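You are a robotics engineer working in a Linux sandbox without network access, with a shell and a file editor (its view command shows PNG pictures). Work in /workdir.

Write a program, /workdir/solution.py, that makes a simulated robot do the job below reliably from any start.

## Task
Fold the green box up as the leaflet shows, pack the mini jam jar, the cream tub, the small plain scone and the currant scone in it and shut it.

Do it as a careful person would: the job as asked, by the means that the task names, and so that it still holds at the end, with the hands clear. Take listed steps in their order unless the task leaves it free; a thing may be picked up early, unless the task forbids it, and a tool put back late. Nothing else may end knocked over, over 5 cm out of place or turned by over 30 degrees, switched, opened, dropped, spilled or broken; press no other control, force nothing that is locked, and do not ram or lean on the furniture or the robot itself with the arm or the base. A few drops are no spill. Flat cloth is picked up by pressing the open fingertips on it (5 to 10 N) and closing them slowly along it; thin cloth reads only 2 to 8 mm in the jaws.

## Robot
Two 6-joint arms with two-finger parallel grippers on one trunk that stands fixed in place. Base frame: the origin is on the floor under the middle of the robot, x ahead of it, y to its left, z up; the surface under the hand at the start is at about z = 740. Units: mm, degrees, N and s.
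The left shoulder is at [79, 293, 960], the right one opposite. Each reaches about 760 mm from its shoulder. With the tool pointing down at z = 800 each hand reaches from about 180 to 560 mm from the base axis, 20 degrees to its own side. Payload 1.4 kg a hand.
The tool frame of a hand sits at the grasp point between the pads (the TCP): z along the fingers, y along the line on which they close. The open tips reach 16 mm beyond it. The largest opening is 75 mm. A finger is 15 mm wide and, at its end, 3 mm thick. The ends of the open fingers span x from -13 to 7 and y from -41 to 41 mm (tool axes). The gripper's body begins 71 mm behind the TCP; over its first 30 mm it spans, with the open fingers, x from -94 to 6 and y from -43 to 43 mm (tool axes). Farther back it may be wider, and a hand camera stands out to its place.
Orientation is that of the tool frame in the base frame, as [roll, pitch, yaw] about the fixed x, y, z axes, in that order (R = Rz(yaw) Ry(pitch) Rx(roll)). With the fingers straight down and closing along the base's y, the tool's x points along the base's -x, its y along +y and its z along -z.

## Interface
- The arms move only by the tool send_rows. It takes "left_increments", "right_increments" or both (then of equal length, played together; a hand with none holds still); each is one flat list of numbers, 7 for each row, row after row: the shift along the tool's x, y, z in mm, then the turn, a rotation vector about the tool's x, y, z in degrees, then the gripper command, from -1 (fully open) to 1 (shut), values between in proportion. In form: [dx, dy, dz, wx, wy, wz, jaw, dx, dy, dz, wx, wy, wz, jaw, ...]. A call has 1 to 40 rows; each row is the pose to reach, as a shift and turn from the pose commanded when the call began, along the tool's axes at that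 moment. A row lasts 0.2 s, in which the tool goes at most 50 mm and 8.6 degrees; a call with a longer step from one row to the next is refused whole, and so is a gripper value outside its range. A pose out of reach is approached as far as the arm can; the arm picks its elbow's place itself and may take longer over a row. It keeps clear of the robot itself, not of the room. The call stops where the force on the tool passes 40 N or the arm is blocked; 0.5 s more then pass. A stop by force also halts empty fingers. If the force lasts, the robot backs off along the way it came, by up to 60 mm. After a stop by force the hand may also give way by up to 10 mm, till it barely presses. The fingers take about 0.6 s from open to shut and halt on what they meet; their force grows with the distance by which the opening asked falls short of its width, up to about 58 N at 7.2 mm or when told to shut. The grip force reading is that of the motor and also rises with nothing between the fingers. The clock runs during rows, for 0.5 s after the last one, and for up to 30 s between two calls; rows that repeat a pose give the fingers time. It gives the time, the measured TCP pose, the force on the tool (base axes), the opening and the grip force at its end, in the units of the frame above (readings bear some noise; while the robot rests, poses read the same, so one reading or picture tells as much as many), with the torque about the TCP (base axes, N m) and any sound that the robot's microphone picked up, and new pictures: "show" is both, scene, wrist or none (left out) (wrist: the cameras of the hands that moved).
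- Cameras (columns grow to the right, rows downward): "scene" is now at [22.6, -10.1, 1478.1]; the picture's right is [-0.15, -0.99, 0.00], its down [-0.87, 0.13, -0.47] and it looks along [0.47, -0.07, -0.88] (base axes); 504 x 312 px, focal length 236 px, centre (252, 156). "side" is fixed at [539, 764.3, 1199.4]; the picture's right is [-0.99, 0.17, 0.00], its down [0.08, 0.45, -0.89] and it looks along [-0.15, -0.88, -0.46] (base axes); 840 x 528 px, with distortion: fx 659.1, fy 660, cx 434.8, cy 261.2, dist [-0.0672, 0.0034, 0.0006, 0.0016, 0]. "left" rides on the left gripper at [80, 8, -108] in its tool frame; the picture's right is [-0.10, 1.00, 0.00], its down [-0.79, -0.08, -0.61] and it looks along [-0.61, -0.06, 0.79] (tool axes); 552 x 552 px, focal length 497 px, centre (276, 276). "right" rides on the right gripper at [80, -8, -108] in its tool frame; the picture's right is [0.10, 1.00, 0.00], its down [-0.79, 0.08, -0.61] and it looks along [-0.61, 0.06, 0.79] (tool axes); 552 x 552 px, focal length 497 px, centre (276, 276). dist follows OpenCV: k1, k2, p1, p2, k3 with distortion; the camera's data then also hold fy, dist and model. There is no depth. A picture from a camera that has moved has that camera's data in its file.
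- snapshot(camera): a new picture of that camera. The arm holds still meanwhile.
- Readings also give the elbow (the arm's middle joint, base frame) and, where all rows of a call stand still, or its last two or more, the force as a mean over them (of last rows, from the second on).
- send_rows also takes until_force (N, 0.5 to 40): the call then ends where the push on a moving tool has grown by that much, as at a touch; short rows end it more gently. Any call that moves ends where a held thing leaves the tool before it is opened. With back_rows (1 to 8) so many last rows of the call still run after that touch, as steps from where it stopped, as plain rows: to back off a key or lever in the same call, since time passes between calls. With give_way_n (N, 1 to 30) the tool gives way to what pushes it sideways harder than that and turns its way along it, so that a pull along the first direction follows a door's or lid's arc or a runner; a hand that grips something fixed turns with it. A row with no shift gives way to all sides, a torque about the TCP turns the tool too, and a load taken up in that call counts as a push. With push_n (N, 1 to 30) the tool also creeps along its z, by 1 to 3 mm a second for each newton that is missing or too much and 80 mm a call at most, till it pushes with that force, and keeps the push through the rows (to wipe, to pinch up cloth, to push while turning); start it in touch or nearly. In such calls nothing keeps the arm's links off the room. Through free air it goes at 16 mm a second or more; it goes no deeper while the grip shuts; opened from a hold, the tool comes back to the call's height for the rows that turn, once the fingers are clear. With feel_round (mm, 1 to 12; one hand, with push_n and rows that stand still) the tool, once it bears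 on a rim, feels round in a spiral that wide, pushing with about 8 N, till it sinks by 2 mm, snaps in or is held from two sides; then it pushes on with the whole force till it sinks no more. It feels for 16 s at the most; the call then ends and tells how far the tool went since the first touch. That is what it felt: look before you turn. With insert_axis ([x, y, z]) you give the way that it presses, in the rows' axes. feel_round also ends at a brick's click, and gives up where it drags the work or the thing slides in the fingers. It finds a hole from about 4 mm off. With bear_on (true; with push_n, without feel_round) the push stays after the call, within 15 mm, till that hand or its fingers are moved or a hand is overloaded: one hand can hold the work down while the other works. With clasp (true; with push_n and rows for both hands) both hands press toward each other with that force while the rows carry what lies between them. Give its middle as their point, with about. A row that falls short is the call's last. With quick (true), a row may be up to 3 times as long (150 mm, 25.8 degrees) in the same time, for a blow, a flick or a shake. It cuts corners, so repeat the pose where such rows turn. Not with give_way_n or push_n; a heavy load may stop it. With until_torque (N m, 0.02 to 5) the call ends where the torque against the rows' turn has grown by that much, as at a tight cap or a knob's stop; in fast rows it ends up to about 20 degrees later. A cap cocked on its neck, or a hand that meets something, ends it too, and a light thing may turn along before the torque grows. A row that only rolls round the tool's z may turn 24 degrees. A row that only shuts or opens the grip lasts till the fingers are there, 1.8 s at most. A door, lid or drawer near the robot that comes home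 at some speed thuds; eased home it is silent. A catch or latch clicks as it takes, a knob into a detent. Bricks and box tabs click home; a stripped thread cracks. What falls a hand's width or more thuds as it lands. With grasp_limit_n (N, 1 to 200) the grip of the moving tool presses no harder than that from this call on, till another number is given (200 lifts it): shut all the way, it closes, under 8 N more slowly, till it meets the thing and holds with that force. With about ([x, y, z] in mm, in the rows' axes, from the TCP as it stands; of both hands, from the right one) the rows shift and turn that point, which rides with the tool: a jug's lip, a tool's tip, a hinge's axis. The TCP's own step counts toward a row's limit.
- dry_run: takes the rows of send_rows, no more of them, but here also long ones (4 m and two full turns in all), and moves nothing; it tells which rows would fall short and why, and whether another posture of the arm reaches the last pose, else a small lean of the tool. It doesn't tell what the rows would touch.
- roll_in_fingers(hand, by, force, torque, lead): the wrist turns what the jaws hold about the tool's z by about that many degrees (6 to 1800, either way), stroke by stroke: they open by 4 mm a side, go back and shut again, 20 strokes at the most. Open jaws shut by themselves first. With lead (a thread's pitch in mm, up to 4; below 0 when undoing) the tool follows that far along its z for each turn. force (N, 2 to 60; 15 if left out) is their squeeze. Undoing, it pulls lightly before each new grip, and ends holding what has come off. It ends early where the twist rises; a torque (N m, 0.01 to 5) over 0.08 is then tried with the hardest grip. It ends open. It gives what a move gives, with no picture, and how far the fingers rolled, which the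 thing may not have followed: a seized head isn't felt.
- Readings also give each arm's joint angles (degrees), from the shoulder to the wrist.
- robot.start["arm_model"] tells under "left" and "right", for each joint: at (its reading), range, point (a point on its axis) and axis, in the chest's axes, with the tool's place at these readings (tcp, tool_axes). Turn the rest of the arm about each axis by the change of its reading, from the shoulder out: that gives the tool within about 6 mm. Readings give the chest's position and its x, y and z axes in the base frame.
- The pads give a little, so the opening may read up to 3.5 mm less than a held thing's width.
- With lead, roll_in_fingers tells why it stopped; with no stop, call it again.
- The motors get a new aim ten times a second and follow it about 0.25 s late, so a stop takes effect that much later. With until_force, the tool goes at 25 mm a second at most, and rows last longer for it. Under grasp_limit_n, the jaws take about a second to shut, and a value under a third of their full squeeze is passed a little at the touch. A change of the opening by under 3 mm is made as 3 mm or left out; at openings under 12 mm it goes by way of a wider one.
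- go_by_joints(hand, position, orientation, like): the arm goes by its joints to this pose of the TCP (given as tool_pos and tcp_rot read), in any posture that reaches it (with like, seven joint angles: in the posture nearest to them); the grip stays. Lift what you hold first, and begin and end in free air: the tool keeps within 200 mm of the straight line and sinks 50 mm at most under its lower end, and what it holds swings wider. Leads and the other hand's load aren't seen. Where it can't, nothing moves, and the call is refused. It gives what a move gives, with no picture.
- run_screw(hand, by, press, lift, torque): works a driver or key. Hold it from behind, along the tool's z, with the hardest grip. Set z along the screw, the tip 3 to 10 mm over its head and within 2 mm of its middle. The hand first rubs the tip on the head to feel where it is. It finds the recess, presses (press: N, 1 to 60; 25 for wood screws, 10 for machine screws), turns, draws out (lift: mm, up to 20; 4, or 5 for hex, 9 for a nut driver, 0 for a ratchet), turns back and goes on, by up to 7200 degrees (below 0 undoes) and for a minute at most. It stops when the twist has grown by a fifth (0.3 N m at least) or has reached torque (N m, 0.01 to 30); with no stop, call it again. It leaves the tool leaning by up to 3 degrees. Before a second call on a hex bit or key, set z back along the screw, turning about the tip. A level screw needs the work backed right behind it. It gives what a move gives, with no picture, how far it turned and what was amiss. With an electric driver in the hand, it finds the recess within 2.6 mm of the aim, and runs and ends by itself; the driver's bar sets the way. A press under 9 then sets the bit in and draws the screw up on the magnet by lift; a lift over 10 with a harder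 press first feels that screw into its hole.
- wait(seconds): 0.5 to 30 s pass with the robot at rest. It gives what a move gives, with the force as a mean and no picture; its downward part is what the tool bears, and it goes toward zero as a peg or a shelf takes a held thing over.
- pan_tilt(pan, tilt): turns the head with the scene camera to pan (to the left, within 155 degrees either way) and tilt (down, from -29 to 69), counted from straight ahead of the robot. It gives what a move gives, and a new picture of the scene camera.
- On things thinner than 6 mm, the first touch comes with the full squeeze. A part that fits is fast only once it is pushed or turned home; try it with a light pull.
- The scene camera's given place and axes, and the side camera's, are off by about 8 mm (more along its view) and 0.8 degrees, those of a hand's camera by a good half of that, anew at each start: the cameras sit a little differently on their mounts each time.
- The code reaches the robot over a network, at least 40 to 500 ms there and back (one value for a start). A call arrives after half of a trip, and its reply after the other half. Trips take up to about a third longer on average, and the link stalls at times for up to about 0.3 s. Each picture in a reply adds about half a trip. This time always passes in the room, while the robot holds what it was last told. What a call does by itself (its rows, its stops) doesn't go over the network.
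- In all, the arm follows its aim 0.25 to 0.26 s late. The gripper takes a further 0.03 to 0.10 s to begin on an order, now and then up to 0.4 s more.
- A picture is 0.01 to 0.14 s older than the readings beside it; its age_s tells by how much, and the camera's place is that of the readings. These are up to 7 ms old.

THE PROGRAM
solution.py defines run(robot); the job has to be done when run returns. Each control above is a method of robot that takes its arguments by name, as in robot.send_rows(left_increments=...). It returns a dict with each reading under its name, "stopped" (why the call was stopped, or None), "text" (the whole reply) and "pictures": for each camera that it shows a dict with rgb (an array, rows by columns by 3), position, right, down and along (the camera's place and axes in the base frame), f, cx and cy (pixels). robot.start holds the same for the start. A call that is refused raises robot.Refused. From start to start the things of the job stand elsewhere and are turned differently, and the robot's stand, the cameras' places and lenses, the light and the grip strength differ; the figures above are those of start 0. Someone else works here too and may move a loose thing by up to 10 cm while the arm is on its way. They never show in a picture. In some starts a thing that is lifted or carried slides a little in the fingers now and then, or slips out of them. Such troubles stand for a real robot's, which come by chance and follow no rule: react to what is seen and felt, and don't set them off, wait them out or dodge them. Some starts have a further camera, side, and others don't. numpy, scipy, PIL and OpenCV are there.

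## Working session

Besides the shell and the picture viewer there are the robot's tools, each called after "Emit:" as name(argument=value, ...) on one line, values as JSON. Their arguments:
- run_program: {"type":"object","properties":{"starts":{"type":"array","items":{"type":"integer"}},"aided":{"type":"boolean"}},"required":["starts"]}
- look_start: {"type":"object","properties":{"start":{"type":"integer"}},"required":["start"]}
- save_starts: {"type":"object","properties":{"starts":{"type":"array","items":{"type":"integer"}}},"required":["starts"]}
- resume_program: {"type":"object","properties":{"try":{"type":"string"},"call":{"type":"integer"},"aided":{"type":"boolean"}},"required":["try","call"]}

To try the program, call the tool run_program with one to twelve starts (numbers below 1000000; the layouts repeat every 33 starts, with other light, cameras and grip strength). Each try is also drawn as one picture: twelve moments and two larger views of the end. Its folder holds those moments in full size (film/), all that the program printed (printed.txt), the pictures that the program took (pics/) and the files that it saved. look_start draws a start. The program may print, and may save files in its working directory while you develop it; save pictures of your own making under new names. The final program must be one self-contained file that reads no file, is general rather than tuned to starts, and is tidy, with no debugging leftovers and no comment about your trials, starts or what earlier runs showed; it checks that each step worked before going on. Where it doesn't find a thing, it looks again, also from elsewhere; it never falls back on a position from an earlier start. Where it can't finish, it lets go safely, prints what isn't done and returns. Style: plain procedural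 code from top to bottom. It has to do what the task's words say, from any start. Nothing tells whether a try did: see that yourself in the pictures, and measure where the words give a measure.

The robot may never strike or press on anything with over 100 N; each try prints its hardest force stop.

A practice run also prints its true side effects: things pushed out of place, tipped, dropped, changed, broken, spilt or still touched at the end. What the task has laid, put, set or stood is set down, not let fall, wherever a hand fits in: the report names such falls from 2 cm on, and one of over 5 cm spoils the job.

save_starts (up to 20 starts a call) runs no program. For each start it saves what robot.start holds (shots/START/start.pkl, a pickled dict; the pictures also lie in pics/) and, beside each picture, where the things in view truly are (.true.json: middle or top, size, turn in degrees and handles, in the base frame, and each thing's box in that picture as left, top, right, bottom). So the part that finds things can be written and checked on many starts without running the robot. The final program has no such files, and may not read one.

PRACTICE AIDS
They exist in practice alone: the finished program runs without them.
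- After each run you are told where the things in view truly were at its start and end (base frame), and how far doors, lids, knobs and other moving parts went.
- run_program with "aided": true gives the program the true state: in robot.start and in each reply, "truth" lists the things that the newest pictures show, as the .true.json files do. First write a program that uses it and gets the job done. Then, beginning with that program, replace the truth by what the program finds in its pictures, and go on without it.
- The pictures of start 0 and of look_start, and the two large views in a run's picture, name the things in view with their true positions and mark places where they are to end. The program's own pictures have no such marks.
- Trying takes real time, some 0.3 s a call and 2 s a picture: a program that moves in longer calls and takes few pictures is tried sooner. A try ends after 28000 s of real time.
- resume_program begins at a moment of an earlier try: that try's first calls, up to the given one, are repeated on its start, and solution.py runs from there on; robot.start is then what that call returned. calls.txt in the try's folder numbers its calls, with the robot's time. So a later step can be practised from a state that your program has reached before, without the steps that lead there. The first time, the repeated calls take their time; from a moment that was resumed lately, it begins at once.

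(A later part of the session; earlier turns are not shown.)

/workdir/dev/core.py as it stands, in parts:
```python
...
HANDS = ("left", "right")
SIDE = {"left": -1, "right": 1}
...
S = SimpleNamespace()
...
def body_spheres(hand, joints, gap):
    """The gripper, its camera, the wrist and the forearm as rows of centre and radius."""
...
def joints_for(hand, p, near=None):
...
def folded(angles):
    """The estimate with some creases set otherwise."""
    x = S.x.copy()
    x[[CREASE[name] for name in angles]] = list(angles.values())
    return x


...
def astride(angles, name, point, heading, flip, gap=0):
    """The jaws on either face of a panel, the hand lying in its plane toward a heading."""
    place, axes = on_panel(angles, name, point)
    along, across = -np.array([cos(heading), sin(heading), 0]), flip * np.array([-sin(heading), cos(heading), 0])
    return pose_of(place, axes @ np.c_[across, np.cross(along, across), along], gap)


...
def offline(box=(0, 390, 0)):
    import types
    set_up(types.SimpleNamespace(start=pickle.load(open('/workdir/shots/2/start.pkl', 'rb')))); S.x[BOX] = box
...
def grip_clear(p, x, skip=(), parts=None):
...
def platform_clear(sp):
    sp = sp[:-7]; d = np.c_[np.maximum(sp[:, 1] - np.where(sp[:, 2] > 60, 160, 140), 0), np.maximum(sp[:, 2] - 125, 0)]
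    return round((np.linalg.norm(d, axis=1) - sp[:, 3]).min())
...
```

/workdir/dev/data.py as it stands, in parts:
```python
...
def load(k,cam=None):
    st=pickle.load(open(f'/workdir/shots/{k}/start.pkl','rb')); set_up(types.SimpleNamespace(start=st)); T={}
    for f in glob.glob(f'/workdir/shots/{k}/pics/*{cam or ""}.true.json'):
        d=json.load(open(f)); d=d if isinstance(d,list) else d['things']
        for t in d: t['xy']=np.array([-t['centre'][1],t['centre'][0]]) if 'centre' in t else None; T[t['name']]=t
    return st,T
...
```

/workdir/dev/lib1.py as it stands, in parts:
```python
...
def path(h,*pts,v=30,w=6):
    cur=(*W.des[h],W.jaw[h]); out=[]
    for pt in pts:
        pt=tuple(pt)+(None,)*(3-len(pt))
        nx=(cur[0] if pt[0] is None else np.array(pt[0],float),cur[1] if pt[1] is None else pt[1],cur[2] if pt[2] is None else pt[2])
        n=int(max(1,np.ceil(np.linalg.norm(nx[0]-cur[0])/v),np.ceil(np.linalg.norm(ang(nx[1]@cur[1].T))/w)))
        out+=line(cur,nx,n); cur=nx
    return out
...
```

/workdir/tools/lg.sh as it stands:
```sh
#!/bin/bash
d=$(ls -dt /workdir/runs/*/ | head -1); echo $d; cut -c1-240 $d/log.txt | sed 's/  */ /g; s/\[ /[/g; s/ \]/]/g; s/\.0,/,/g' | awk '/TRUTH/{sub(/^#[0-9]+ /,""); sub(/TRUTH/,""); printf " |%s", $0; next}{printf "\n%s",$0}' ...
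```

Emit:
resume_program(try="075_start2", call=135, aided=true)

```text
start 2: the program ran to its end; ended at 605 s after 170 calls; force stops 0; side effects: none; picture: runs/076_start2/film.png
truly, at the start (base frame, mm): green box middle [388.0, -44.0, 742.0], turned -90.0 degrees; mini jam jar middle [568.0, -282.0, 761.0], turned -25.0 degrees; green box inside top [392.0, -44.0, 743.0], turned -90.0 degrees; cream tub middle [515.0, -431.0, 757.0], turned -10.0 degrees; small plain scone middle [658.0, 192.0, 758.0], turned 87.0 degrees; currant scone middle [363.0, 282.0, 758.0], turned 44.0 degrees; green box right front ear middle [295.0, -171.0, 742.0], turned to -0.0 degrees (shut 90.0, open 0.0); green box left front ear middle [295.0, 84.0, 742.0], turned to -0.0 degrees (shut 90.0, open 0.0); green box right outer wall middle [389.0, -180.0, 742.0], turned to 0.0 degrees (shut 90.0, open 0.0); green box right wall top middle [389.0, -216.0, 742.0], turned to -0.0 degrees (shut 90.0, open 0.0); green box right inner wall middle [389.0, -252.0, 742.0], turned to -0.0 degrees (shut 90.0, open 0.0); green box front wall middle [294.0, -44.0, 742.0], turned to -0.0 degrees (shut 90.0, open 0.0); green box left outer wall middle [388.0, 93.0, 742.0], turned to 0.0 degrees (shut 90.0, open 0.0); green box right back ear middle [482.0, -171.0, 742.0], turned to -0.0 degrees (shut 90.0, open 0.0); green box left wall top middle [388.0, 129.0, 742.0], turned to -0.0 degrees (shut 90.0, open 0.0); green box left inner wall middle [388.0, 165.0, 742.0], turned to -0.0 degrees (shut 90.0, open 0.0)
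truly, at the end (base frame, mm): green box middle [385.0, -4.0, 741.0], turned -89.0 degrees; mini jam jar middle [395.0, -437.0, 761.0], turned -49.0 degrees; green box inside top [389.0, -4.0, 743.0], turned -89.0 degrees; cream tub middle [515.0, -431.0, 757.0], turned -10.0 degrees; small plain scone middle [658.0, 192.0, 758.0], turned 87.0 degrees; currant scone middle [298.0, 464.0, 758.0], turned 128.0 degrees; green box right lid wing middle [450.0, -120.0, 868.0], turned to 0.1 degrees (shut 90.0, open 0.0); green box left lid wing middle [447.0, 113.0, 868.0], turned to 0.5 degrees (shut 90.0, open 0.0); green box right wall top middle [386.0, -104.0, 808.0], turned to 82.8 degrees (shut 90.0, open 0.0); green box left wall top middle [383.0, 96.0, 808.0], turned to 81.7 degrees (shut 90.0, open 0.0); green box right front ear middle [351.0, -105.0, 774.0], turned to 89.5 degrees (shut 90.0, open 0.0); green box right outer wall middle [386.0, -108.0, 775.0], turned to 89.6 degrees (shut 90.0, open 0.0); green box left front ear middle [349.0, 96.0, 774.0], turned to 89.5 degrees (shut 90.0, open 0.0); green box left outer wall middle [383.0, 99.0, 775.0], turned to 89.6 degrees (shut 90.0, open 0.0); green box right inner wall middle [386.0, -101.0, 776.0], turned to 96.5 degrees (shut 90.0, open 0.0); green box left inner wall middle [383.0, 92.0, 776.0], turned to 97.7 degrees (shut 90.0, open 0.0)
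truly, parts that move: green box right front ear turns from 90 (shut) to 0 (open) degrees: -0 at the start, -73.2 to 172 on the way, 89.5 at the end; green box left front ear turns from 90 (shut) to 0 (open) degrees: -0 at the start, -73.2 to 172 on the way, 89.5 at the end; green box right outer wall turns from 90 (shut) to 0 (open) degrees: 0 at the start, 0 to 90.4 on the way, 89.6 at the end; green box right wall top turns from 90 (shut) to 0 (open) degrees: -0 at the start, -0 to 98.4 on the way, 82.8 at the end; green box right inner wall turns from 90 (shut) to 0 (open) degrees: -0 at the start, -0 to 106.1 on the way, 96.5 at the end; green box front wall turns from 90 (shut) to 0 (open) degrees: -0 at the start, -0 to 159.6 on the way, 88.9 at the end; green box left outer wall turns from 90 (shut) to 0 (open) degrees: 0 at the start, 0 to 90.4 on the way, 89.6 at the end; green box right back ear turns from 90 (shut) to 0 (open) degrees: -0 at the start, -0 to 90.8 on the way, 89.5 at the end
```

```bash
cd /workdir && tools/lg.sh 70
```

```text
/workdir/runs/076_start2/
#138 front r tip [56.8 -42.3 75.] err [-1.1 -1. 0.1] F [0.4 0.7 1.2] gap 2.3 
#141 aligned [2.2 3. 0.2] []
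#141 CMP [-0.4 388.7 -0.2] d[-6.4 2.7 0.8] Fr=88 Ba=18 lFrEa=-41 rFrEa=-41 rBaEa=89 |flat  Fr=88 lFrEa=172 rBaEa=89 rFrEa=-40 (6, 385, 742, 0, 0)
#148 aligned [3. 3.8 1.] [('left front ear', 94, 93)]
#148 CMP [-0.4 388.8 -0.2] d[-6.4 3.8 -0.2] Fr=88 Ba=17 lFrEa=96/94 rFrEa=-41 rBaEa=88/89 |flat  Ba=13 Fr=88 lBaEa=170 lFrEa=94 rFrEa=-40 (6, 386, 741, -1, 0)
#156 aligned [6.8 3. 0.5] [('left back ear', 90, 90)]
#156 CMP [-0.2 389.1 -0.3] d[-6.2 3.1 0.7] Fr=87 Ba=13 lFrEa=96 lBaEa=92? rFrEa=-41 rBaEa=87/89 |up  Fr=89 lBaEa=92 lFrEa=94 lIn=6 lOu=88 lTo=7 rBaEa=89 rFrEa=-40 (13, 380, 742, -1, 0)
#166 aligned [6.8 0.8 0.] [('left outer', 40, 45)]
#166 CMP [6.9 383.9 -0.3] d[-6.1 3.9 0.7] Fr=87/89 Ba=14? lOu=44 lFrEa=96/94 lBaEa=94? rFrEa=-41 rBaEa=87/89
#169 ear l tip [-98.4 92.7 46.3] err [1.2 0.3 3.2] F [0.3 -2.3 0.8] gap 2.0  |swung  Ba=75 Fr=89 lBaEa=90 lFrEa=94 lIn=1 lOu=42 lTo=1 rFrEa=-40 (13, 380, 741, -1, 0)
#176 aligned [1.5 3. 0.5] [('back', 33, 25)]
#176 CMP [6.7 383.6 -0.4] d[-6.3 3.6 0.6] Fr=88/89 Ba=29? lOu=44/42 lFrEa=96/94 lBaEa=93? rFrEa=-41 rBaEa=87/89
#179 ear l tip [-98.5 80.3 53.2] err [1.1 0.1 3.3] F [-1.4 -6.4 0.] gap 2.0  |swung  Fr=89 lBaEa=90 lFrEa=94 lIn=1 lOu=42 lTo=1 rBaEa=89 rFrEa=-40 (13, 380, 741, -1, 0)
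#186 aligned [1.5 3. -0.2] [('back', 43, 28)]
#186 CMP [6.7 383.5 -0.4] d[-6.3 3.5 0.6] Fr=88 Ba=36 lOu=44/42 lFrEa=96/94 lBaEa=92? rFrEa=-41 rBaEa=87/89
#190 aligned [-1.5 1.5 0.] [('floor', 0, 6)]
#190 CMP [6.5 383.3 -0.3] d[-6.5 3.3 0.7] Fr=88? Ba=36? lOu=44/42 lFrEa=96/94 lBaEa=92/90 rFrEa=-41 rBaEa=87/89
#190 SAVED left
#193 front l tip [-59.5 -64.1 39.] err [-1.5 -1.7 -2.7] F [-1.9 0.1 0.8] gap 2.3 
#196 aligned [-2.2 -3. 0.] []
#196 CMP [1.5 383. 0.] d[-6.5 3. 0.] Fr=88 Ba=36 lOu=44/42 lFrEa=96/94 lBaEa=92/90 rFrEa=-41 rBaEa=87? |flat  Fr=88 lBaEa=90 lFrEa=94 lIn=1 lOu=42 lTo=1 rBaEa=89 rFrEa=172 (8, 380, 742, -1, 0)
#203 aligned [-3. 0. 0.] [('right front ear', 94, 93)]
#203 CMP [1.4 382.7 -0.2] d[-6.6 2.7 0.8] Fr=88 Ba=36 lOu=44/42 lFrEa=96/94 lBaEa=92/90 rFrEa=95 rBaEa=88? |up  Fr=89 lFrEa=94 lIn=1 lOu=42 lTo=1 rBaEa=89 rFrEa=94 rIn=6 rOu=88 rTo=7 (2, 381, 742, 0, 0)
#213 aligned [-4.5 7.5 0.] [('right outer', 40, 45)]
#213 CMP [-4.9 383.7 0.4] d[-6.9 2.7 0.4] Fr=88 Ba=36/34 lOu=44/42 lFrEa=96/94 lBaEa=92/90 rOu=44? rFrEa=96 rBaEa=88?
#213 SAVED right
#216 ear r tip [98.7 76.6 54.] err [-0.9 1.9 2.4] F [-0.6 -0.4 1.4] gap 2.0  |swung  Fr=89 lBaEa=90 lFrEa=94 lOu=42 rBaEa=89 rFrEa=94 rIn=1 rOu=42 rTo=1 (2, 381, 741, 0, 0)
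#223 aligned [1.5 3. -1.] []
#223 CMP [-5.2 384.5 0.6] d[-7.2 3.5 0.6] Fr=88 Ba=88 lOu=44? lFrEa=96? lBaEa=92? rOu=44/42 rFrEa=96 rBaEa=88/90
#223 SAVED up |(65, 4)  lFrEa=94 lIn=1 lOu=66 lTo=1 rBaEa=90 rFrEa=94 rIn=1 rOu=42 rTo=1 (2, 381, 742, 1, 0) |(90, 25)  lBaEa=90 lFrEa=94 lIn=9 lOu=90 lTo=10 rBaEa=90 rFrEa=94 rOu=42 rTo=1 (2, 381, 742, 1, 0) |(90, 60)  lBaEa=90 lFrEa=94 lIn=14 lOu=90 lTo=40 rBaEa=91 rFrEa=94 rIn=1 rOu=42 rTo=1 (3, 381, 741, 1, 0) |(90, 90)  lBaEa=90 lFrEa=94 lIn=12 lOu=90 lTo=75 rBaEa=91 rFrEa=94 rIn=1 rOu=42 rTo=1 (3, 381, 741, 1, 0) |(90, 105)  lBaEa=90 lFrEa=94 lIn=18 lOu=86 lTo=92 rBaEa=91 rFrEa=94 rIn=1 rOu=42 rTo=1 (3, 381, 741, 1, 0) |(90, 125)  lBaEa=89 lFrEa=89 lIn=36 lOu=88 lTo=96 rBaEa=91 rFrEa=94 rIn=1 rOu=42 rTo=1 (3, 381, 741, 1, 0) |(90, 150)  lBaEa=89 lFrEa=90 lIn=48 lOu=89 lTo=98 rBaEa=91 rFrEa=94 rIn=1 rOu=42 rTo=1 (3, 381, 741, 1, 0)
#249 pinched l tip [-98.6 12.9 21.4] err [0.9 3. 4.4] F [2.1 1.6 0.9] gap 8.6 
#250 12 l tip [-100.2 13.2 21.1] err [-0.7 3.2 7.1] F [-0.6 -3.4 19.6] gap 8.6 
#251 17 l tip [-101.4 13. 20.5] err [-2. 3. 6.5] F [-0.6 -3.1 22.8] gap 8.6 
#252 21 l tip [-104. 10.6 16.2] err [-4.5 0.6 2.2] F [-0.7 -4.7 26.1] gap 8.6 
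#253 24 l tip [-106.5 8.6 14.6] err [-6.9 -1.5 0.6] F [-0.2 -5.1 28.6] gap 8.6  |seated  lBaEa=90 lFrEa=90 lIn=109 lOu=90 lTo=71 rBaEa=90 rFrEa=94 rIn=1 rOu=42 rTo=1 (2, 383, 742, 1, 0)
#259 pinched l tip [-98.8 13.1 20.8] err [0.6 3.1 3.8] F [1.4 -2.2 6.] gap 9.2 
#260 EXTRA {'heard': 'click, click'}
#260 TEXT heard: click, click
#260 12 l tip [-100.9 12.5 12.8] err [-1.4 2.5 -1.2] F [1. -1. 10.] gap 9.4  |seated  lBaEa=90 lFrEa=90 lIn=98 lOu=90 lTo=82 rBaEa=90 rFrEa=94 rIn=1 rOu=42 rTo=1 (2, 384, 742, 1, 0)
#267 aligned [-1.5 7.5 -1.] []
#267 CMP [-4.3 386.6 0.7] d[-6.3 2.6 0.7] Fr=88 Ba=88 lOu=91 lTo=90/82 lIn=90/98 lFrEa=90 lBaEa=90 rOu=44? rFrEa=96? rBaEa=88?
#267 SAVED one |(65, 4)  lBaEa=90 lFrEa=90 lIn=98 lOu=90 lTo=82 rFrEa=94 rIn=1 rOu=64 rTo=1 (2, 384, 743, 0, 1) |(90, 25)  lBaEa=90 lFrEa=90 lIn=98 lOu=90 lTo=82 rFrEa=94 rIn=9 rOu=90 rTo=10 (1, 384, 743, 0, 1) |(90, 60)  lBaEa=90 lFrEa=90 lIn=98 lOu=90 lTo=82 rBaEa=90 rFrEa=94 rIn=13 rOu=90 rTo=44 (1, 384, 742, 0, 0) |(90, 90)  lBaEa=90 lFrEa=90 lIn=98 lOu=90 lTo=82 rBaEa=90 rFrEa=94 rIn=11 rOu=90 rTo=81 (1, 384, 742, 0, 0) |(90, 105)  lBaEa=90 lFrEa=90 lIn=98 lOu=90 lTo=82 rBaEa=90 rFrEa=94 rIn=15 rOu=89 rTo=98 (1, 384, 742, 0, 0) |(90, 125)  lBaEa=90 lFrEa=90 lIn=98 lOu=90 lTo=82 rBaEa=90 rFrEa=92 rIn=36 rOu=89 rTo=98 (1, 384, 742, 0, 0) |(90, 150)  lBaEa=90 lFrEa=90 lIn=98 lOu=90 lTo=82 rBaEa=90 rFrEa=90 rIn=50 rOu=89 rTo=98 (1, 384, 742, 0, 0)
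#293 pinched r tip [94.1 16.6 24.5] err [-5.5 6.5 7.5] F [-1.8 2. -0.3] gap 9.4 
#294 EXTRA {'heard': 'click, click'}
#294 TEXT heard: click, click
#294 12 r tip [95.2 15.2 16.3] err [-4.3 5.1 2.3] F [-1.9 0.2 9.4] gap 9.5  |seated  lBaEa=90 lFrEa=90 lIn=98 lOu=90 lTo=82 rBaEa=90 rFrEa=90 rIn=98 rOu=90 rTo=82 (-2, 386, 742, 1, 0)
#305 aligned [-0.8 6. 0.] []
#305 CMP [-3.7 387.2 0.7] d[-7.7 2.2 -0.3] Fr=88? Ba=89? lOu=91/90 lTo=90/82 lIn=90/98 lFrEa=90 lBaEa=90? rOu=89 rTo=90/83 rIn=90/96 rFrEa=90 rBaEa=90?
#305 SAVED box
```

View /workdir/runs/076_start2/film.png

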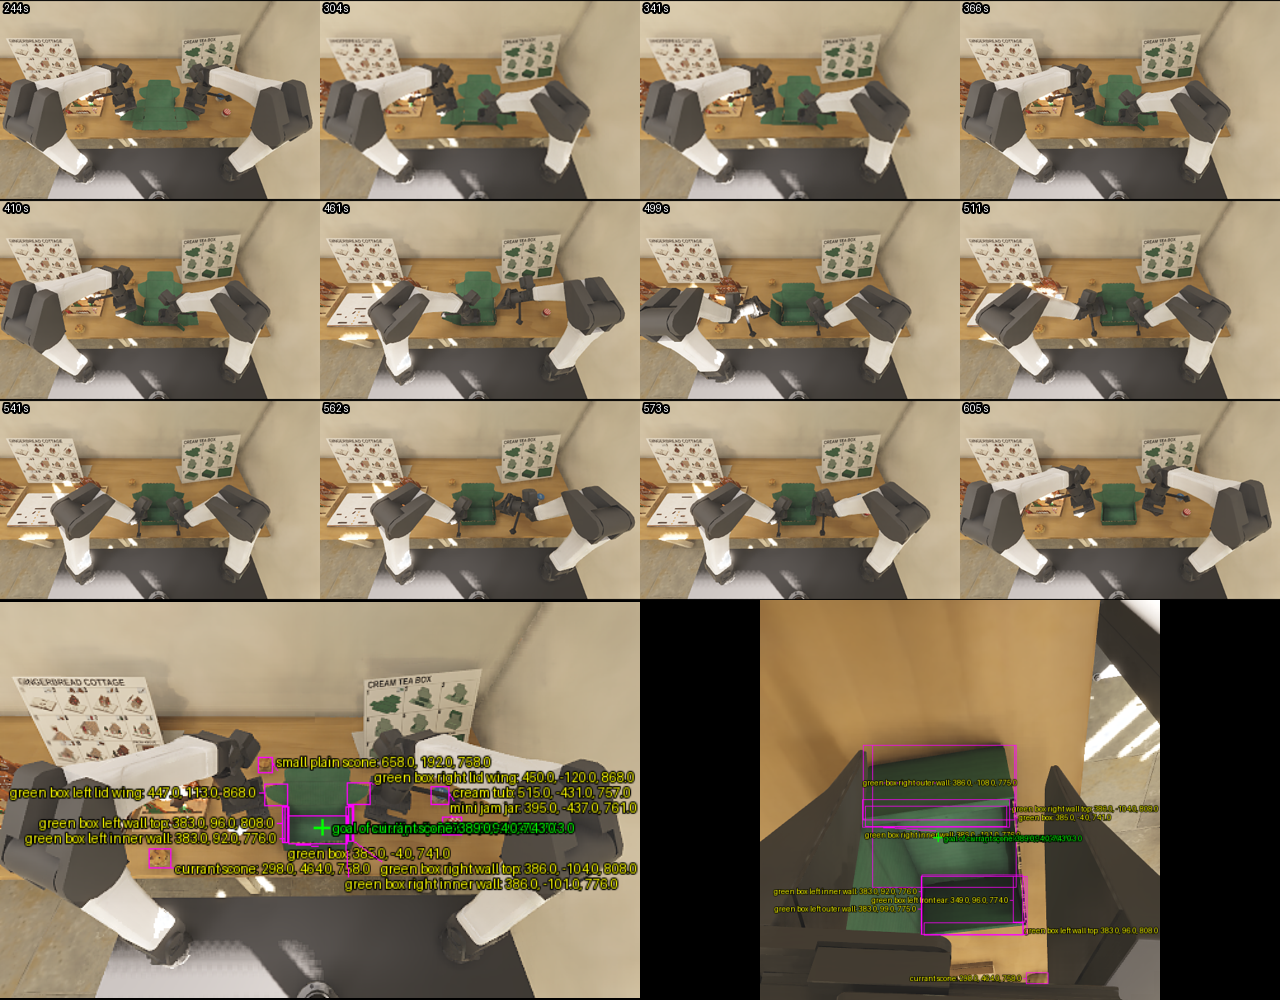

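```bash
cd /workdir; cat dev/data.py | head -40; cat > /tmp/t2.py <<'E'
import json,glob
for s in range(33):
    T={}
    for f in glob.glob(f'/workdir/shots/{s}/**/*.true.json',recursive=True):
        d=json.load(open(f))
        for t in (d if isinstance(d,list) else d.get('things',d)): T[t['name']]=t
    def P(n):
        t=T.get(n); 
        if not t: return '?'
        c=t.get('centre') or t.get('middle'); return f"({-c[1]:.0f},{c[0]:.0f})"
    print(s,'box',P('green box'),round(T['green box']['yaw']+90),*[n[:3]+P(m) for n,m in (('jar','mini jam jar'),('tub','cream tub'),('pla','small plain scone'),('cur','currant scone'))])
E
python3 /tmp/t2.py
```

```text
import json,glob,pickle,os,types,sys
sys.path.insert(0,'/workdir/dev')
from core import *
STARTS=sorted(map(int,os.listdir('/workdir/shots')))
def load(k,cam=None):
    st=pickle.load(open(f'/workdir/shots/{k}/start.pkl','rb')); set_up(types.SimpleNamespace(start=st)); T={}
    for f in glob.glob(f'/workdir/shots/{k}/pics/*{cam or ""}.true.json'):
        d=json.load(open(f)); d=d if isinstance(d,list) else d['things']
        for t in d: t['xy']=np.array([-t['centre'][1],t['centre'][0]]) if 'centre' in t else None; T[t['name']]=t
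    return st,T
def grid(ims,cols,out='/workdir/view/a.png'):
    ims=list(ims)
    while len(ims)%cols: ims.append(0*ims[0])
    cv2.imwrite(out,np.vstack([np.hstack(ims[i:i+cols]) for i in range(0,len(ims),cols)]))
0 box (-30,370) 12 jar(272,456) tub(325,361) pla(-258,455) cur(-277,578)
1 box (-203,499) 225 jar(196,411) tub(319,520) pla(-407,421) cur(-391,651)
2 box (44,388) 0 jar(282,568) tub(431,515) pla(-192,658) cur(-282,363)
3 box (-187,367) 5 jar(106,506) tub(225,505) pla(-451,498) cur(-431,601)
4 box (-59,445) 11 jar(241,374) tub(248,462) pla(-343,606) cur(-377,445)
5 box (45,424) -3 jar(234,596) tub(349,608) pla(-287,475) cur(-294,633)
6 box (-68,392) 25 jar(235,389) tub(354,402) pla(-351,439) cur(-378,547)
7 box (-97,416) -22 jar(298,472) tub(214,471) pla(-254,753) cur(-331,519)
8 box (-12,389) 26 jar(405,333) tub(333,532) pla(-296,568) cur(-262,421)
9 box (-68,369) 3 jar(440,497) tub(287,461) pla(-155,526) cur(-289,483)
10 box (-127,408) 33 jar(279,449) tub(362,483) pla(-396,550) cur(-374,409)
11 box (141,327) -39 jar(304,515) tub(336,368) pla(-213,402) cur(-293,385)
12 box (13,367) 8 jar(343,324) tub(371,479) pla(-155,545) cur(-213,440)
13 box (7,320) -18 jar(205,527) tub(286,434) pla(-321,387) cur(-281,572)
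14 box (33,405) 3 jar(250,544) tub(432,544) pla(-219,523) cur(-275,344)
15 box (14,419) -5 jar(213,561) tub(301,494) pla(-263,524) cur(-391,493)
16 box (56,431) 1 jar(423,523) tub(367,597) pla(-125,640) cur(-238,596)
17 box (-78,363) -17 jar(260,515) tub(291,320) pla(-379,488) cur(-293,559)
18 box (-86,407) 23 jar(174,585) tub(253,542) pla(-331,693) cur(-429,427)
19 box (-12,438) 38 jar(181,612) tub(316,644) pla(-350,704) cur(-318,605)
20 box (-128,299) 1 jar(304,521) tub(123,485) pla(-321,552) cur(-414,481)
21 box (98,354) 24 jar(387,296) tub(531,484) pla(-112,545) cur(-230,364)
22 box (-99,401) -32 jar(284,558) tub(247,392) pla(-359,406) cur(-426,661)
23 box (-213,444) 31 jar(182,505) tub(154,433) pla(-322,620) cur(-425,627)
24 box (3,396) 7 jar(450,533) tub(316,476) pla(-181,584) cur(-287,527)
25 box (-30,390) 1 jar(294,422) tub(263,518) pla(-225,592) cur(-327,330)
26 box (-42,457) -6 jar(259,290) tub(299,424) pla(-259,603) cur(-279,299)
27 box (-23,416) 9 jar(191,575) tub(281,491) pla(-355,697) cur(-260,683)
28 box (-16,444) -10 jar(327,551) tub(338,473) pla(-325,501) cur(-267,647)
29 box (-192,471) 43 jar(271,352) tub(-62,219) pla(-431,273) cur(-449,447)
30 box (-76,410) -33 jar(274,512) tub(213,630) pla(-181,700) cur(-355,569)
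31 box (-54,346) 30 jar(256,538) tub(400,445) pla(-214,571) cur(-332,382)
32 box (2,301) 38 jar(241,311) tub(240,502) pla(-366,474) cur(-301,373)
```

```bash
cd /workdir && cat > /tmp/t3.py <<'E'
import sys; sys.path.insert(0,'/workdir/dev')
from core import *
BUILT={'front':90,'back':90}
for h in HANDS:
    BUILT.update({h+' outer':90,h+' top':82,h+' inner':98,h+' front ear':90,h+' back ear':90,h+' wing':98})
for box in ((0,387,0),(-90,387,0)):
  offline(box)
  S.x=folded(BUILT)
  for h in HANDS:
    s=SIDE[h]
    for head in (0,15,30,50,70):
      out=[]; j=None
      for lid,t in ((0,0),(0,30),(0,60),(-10,90),(-20,110),(-15,115),(-5,115),(0,115)):
        p=astride({'lid':lid,'tuck':t},'tuck',(s*55,279.5),90-s*(90-head),-s,0)
        j,m=joints_for(h,p,j); sp=body_spheres(h,j,0)
        g=[c for c in grip_clear(p,folded({'lid':lid,'tuck':t}),skip=['tuck'])][:1]
        out.append(f'{lid+t}:j{m:.0f},p{platform_clear(sp)},{g[0][0]}')
      print(box[0],h,head,*out)
E
python3 /tmp/t3.py
```

```text
0 left 0 0:j7,p218,25 30:j8,p183,25 60:j9,p144,12 80:j5,p140,4 90:j4,p151,-5 100:j1,p140,-5 110:j-4,p121,-5 115:j-7,p112,-5
0 left 15 0:j17,p268,21 30:j23,p231,21 60:j28,p146,18 80:j8,p111,6 90:j-3,p109,-6 100:j-15,p94,-6 110:j-27,p77,-6 115:j-33,p71,-6
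0 left 30 0:j32,p271,19 30:j41,p239,19 60:j25,p151,19 80:j8,p91,9 90:j-8,p77,-7 100:j-23,p58,-7 110:j-38,p44,-7 115:j-45,p40,-7
0 left 50 0:j28,p263,19 30:j55,p240,19 60:j28,p165,19 80:j11,p82,11 90:j-9,p52,-5 100:j-28,p28,-4 110:j-44,p18,-4 115:j-51,p15,-4
0 left 70 0:j9,p239,23 30:j57,p241,23 60:j38,p166,23 80:j20,p86,14 90:j-4,p46,8 100:j-25,p20,6 110:j-43,p12,6 115:j-51,p11,6
0 right 0 0:j7,p218,25 30:j8,p183,25 60:j9,p144,12 80:j5,p140,4 90:j4,p151,-5 100:j1,p140,-5 110:j-4,p121,-5 115:j-7,p112,-5
0 right 15 0:j17,p268,21 30:j23,p231,21 60:j28,p146,18 80:j8,p111,6 90:j-3,p109,-6 100:j-15,p94,-6 110:j-27,p77,-6 115:j-33,p71,-6
0 right 30 0:j32,p271,19 30:j41,p239,19 60:j25,p151,19 80:j8,p91,9 90:j-8,p77,-7 100:j-23,p58,-7 110:j-38,p44,-7 115:j-45,p40,-7
0 right 50 0:j28,p263,19 30:j55,p240,19 60:j28,p165,19 80:j11,p82,11 90:j-9,p52,-5 100:j-28,p28,-4 110:j-44,p18,-4 115:j-51,p15,-4
0 right 70 0:j9,p239,23 30:j57,p241,23 60:j38,p166,23 80:j20,p86,14 90:j-4,p46,8 100:j-25,p20,6 110:j-43,p12,6 115:j-51,p11,6
-90 left 0 0:j-62,p217,25 30:j-92,p222,25 60:j-122,p185,12 80:j-142,p182,4 90:j-152,p198,-5 100:j-162,p192,-5 110:j-172,p169,-5 115:j-177,p159,-5
-90 left 15 0:j13,p262,21 30:j12,p239,21 60:j11,p169,18 80:j11,p114,6 90:j-5,p107,-6 100:j-24,p91,-6 110:j-44,p78,-6 115:j-53,p75,-6
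-90 left 30 0:j25,p269,19 30:j30,p239,19 60:j22,p159,19 80:j9,p90,9 90:j-12,p72,-7 100:j-32,p52,-7 110:j-50,p39,-7 115:j-58,p36,-7
-90 left 50 0:j20,p269,19 30:j43,p240,19 60:j20,p165,19 80:j7,p78,11 90:j-18,p44,-5 100:j-40,p17,-4 110:j-58,p7,-4 115:j-65,p5,-4
-90 left 70 0:j11,p260,23 30:j50,p241,23 60:j25,p166,23 80:j12,p80,14 90:j-16,p38,8 100:j-39,p8,6 110:j-58,p0,6 115:j-65,p-1,6
-90 right 0 0:j19,p220,25 30:j22,p187,25 60:j14,p149,12 80:j10,p145,4 90:j9,p155,-5 100:j6,p145,-5 110:j1,p127,-5 115:j-1,p118,-5
-90 right 15 0:j26,p268,21 30:j35,p221,21 60:j30,p146,18 80:j11,p115,6 90:j3,p116,-6 100:j-6,p102,-6 110:j-16,p84,-6 115:j-20,p78,-6
-90 right 30 0:j38,p264,19 30:j52,p239,19 60:j36,p152,19 80:j13,p97,9 90:j0,p85,-7 100:j-12,p67,-7 110:j-25,p53,-7 115:j-30,p49,-7
-90 right 50 0:j30,p244,19 30:j64,p240,19 60:j42,p167,19 80:j19,p88,11 90:j2,p60,-5 100:j-15,p38,-4 110:j-29,p28,-4 115:j-36,p26,-4
-90 right 70 0:j-99,p179,23 30:j-59,p69,23 60:j-93,p-18,23 80:j-103,p-30,14 90:j-100,p-36,8 100:j-98,p-36,6 110:j-93,p-36,6 115:j-90,p-36,6
```

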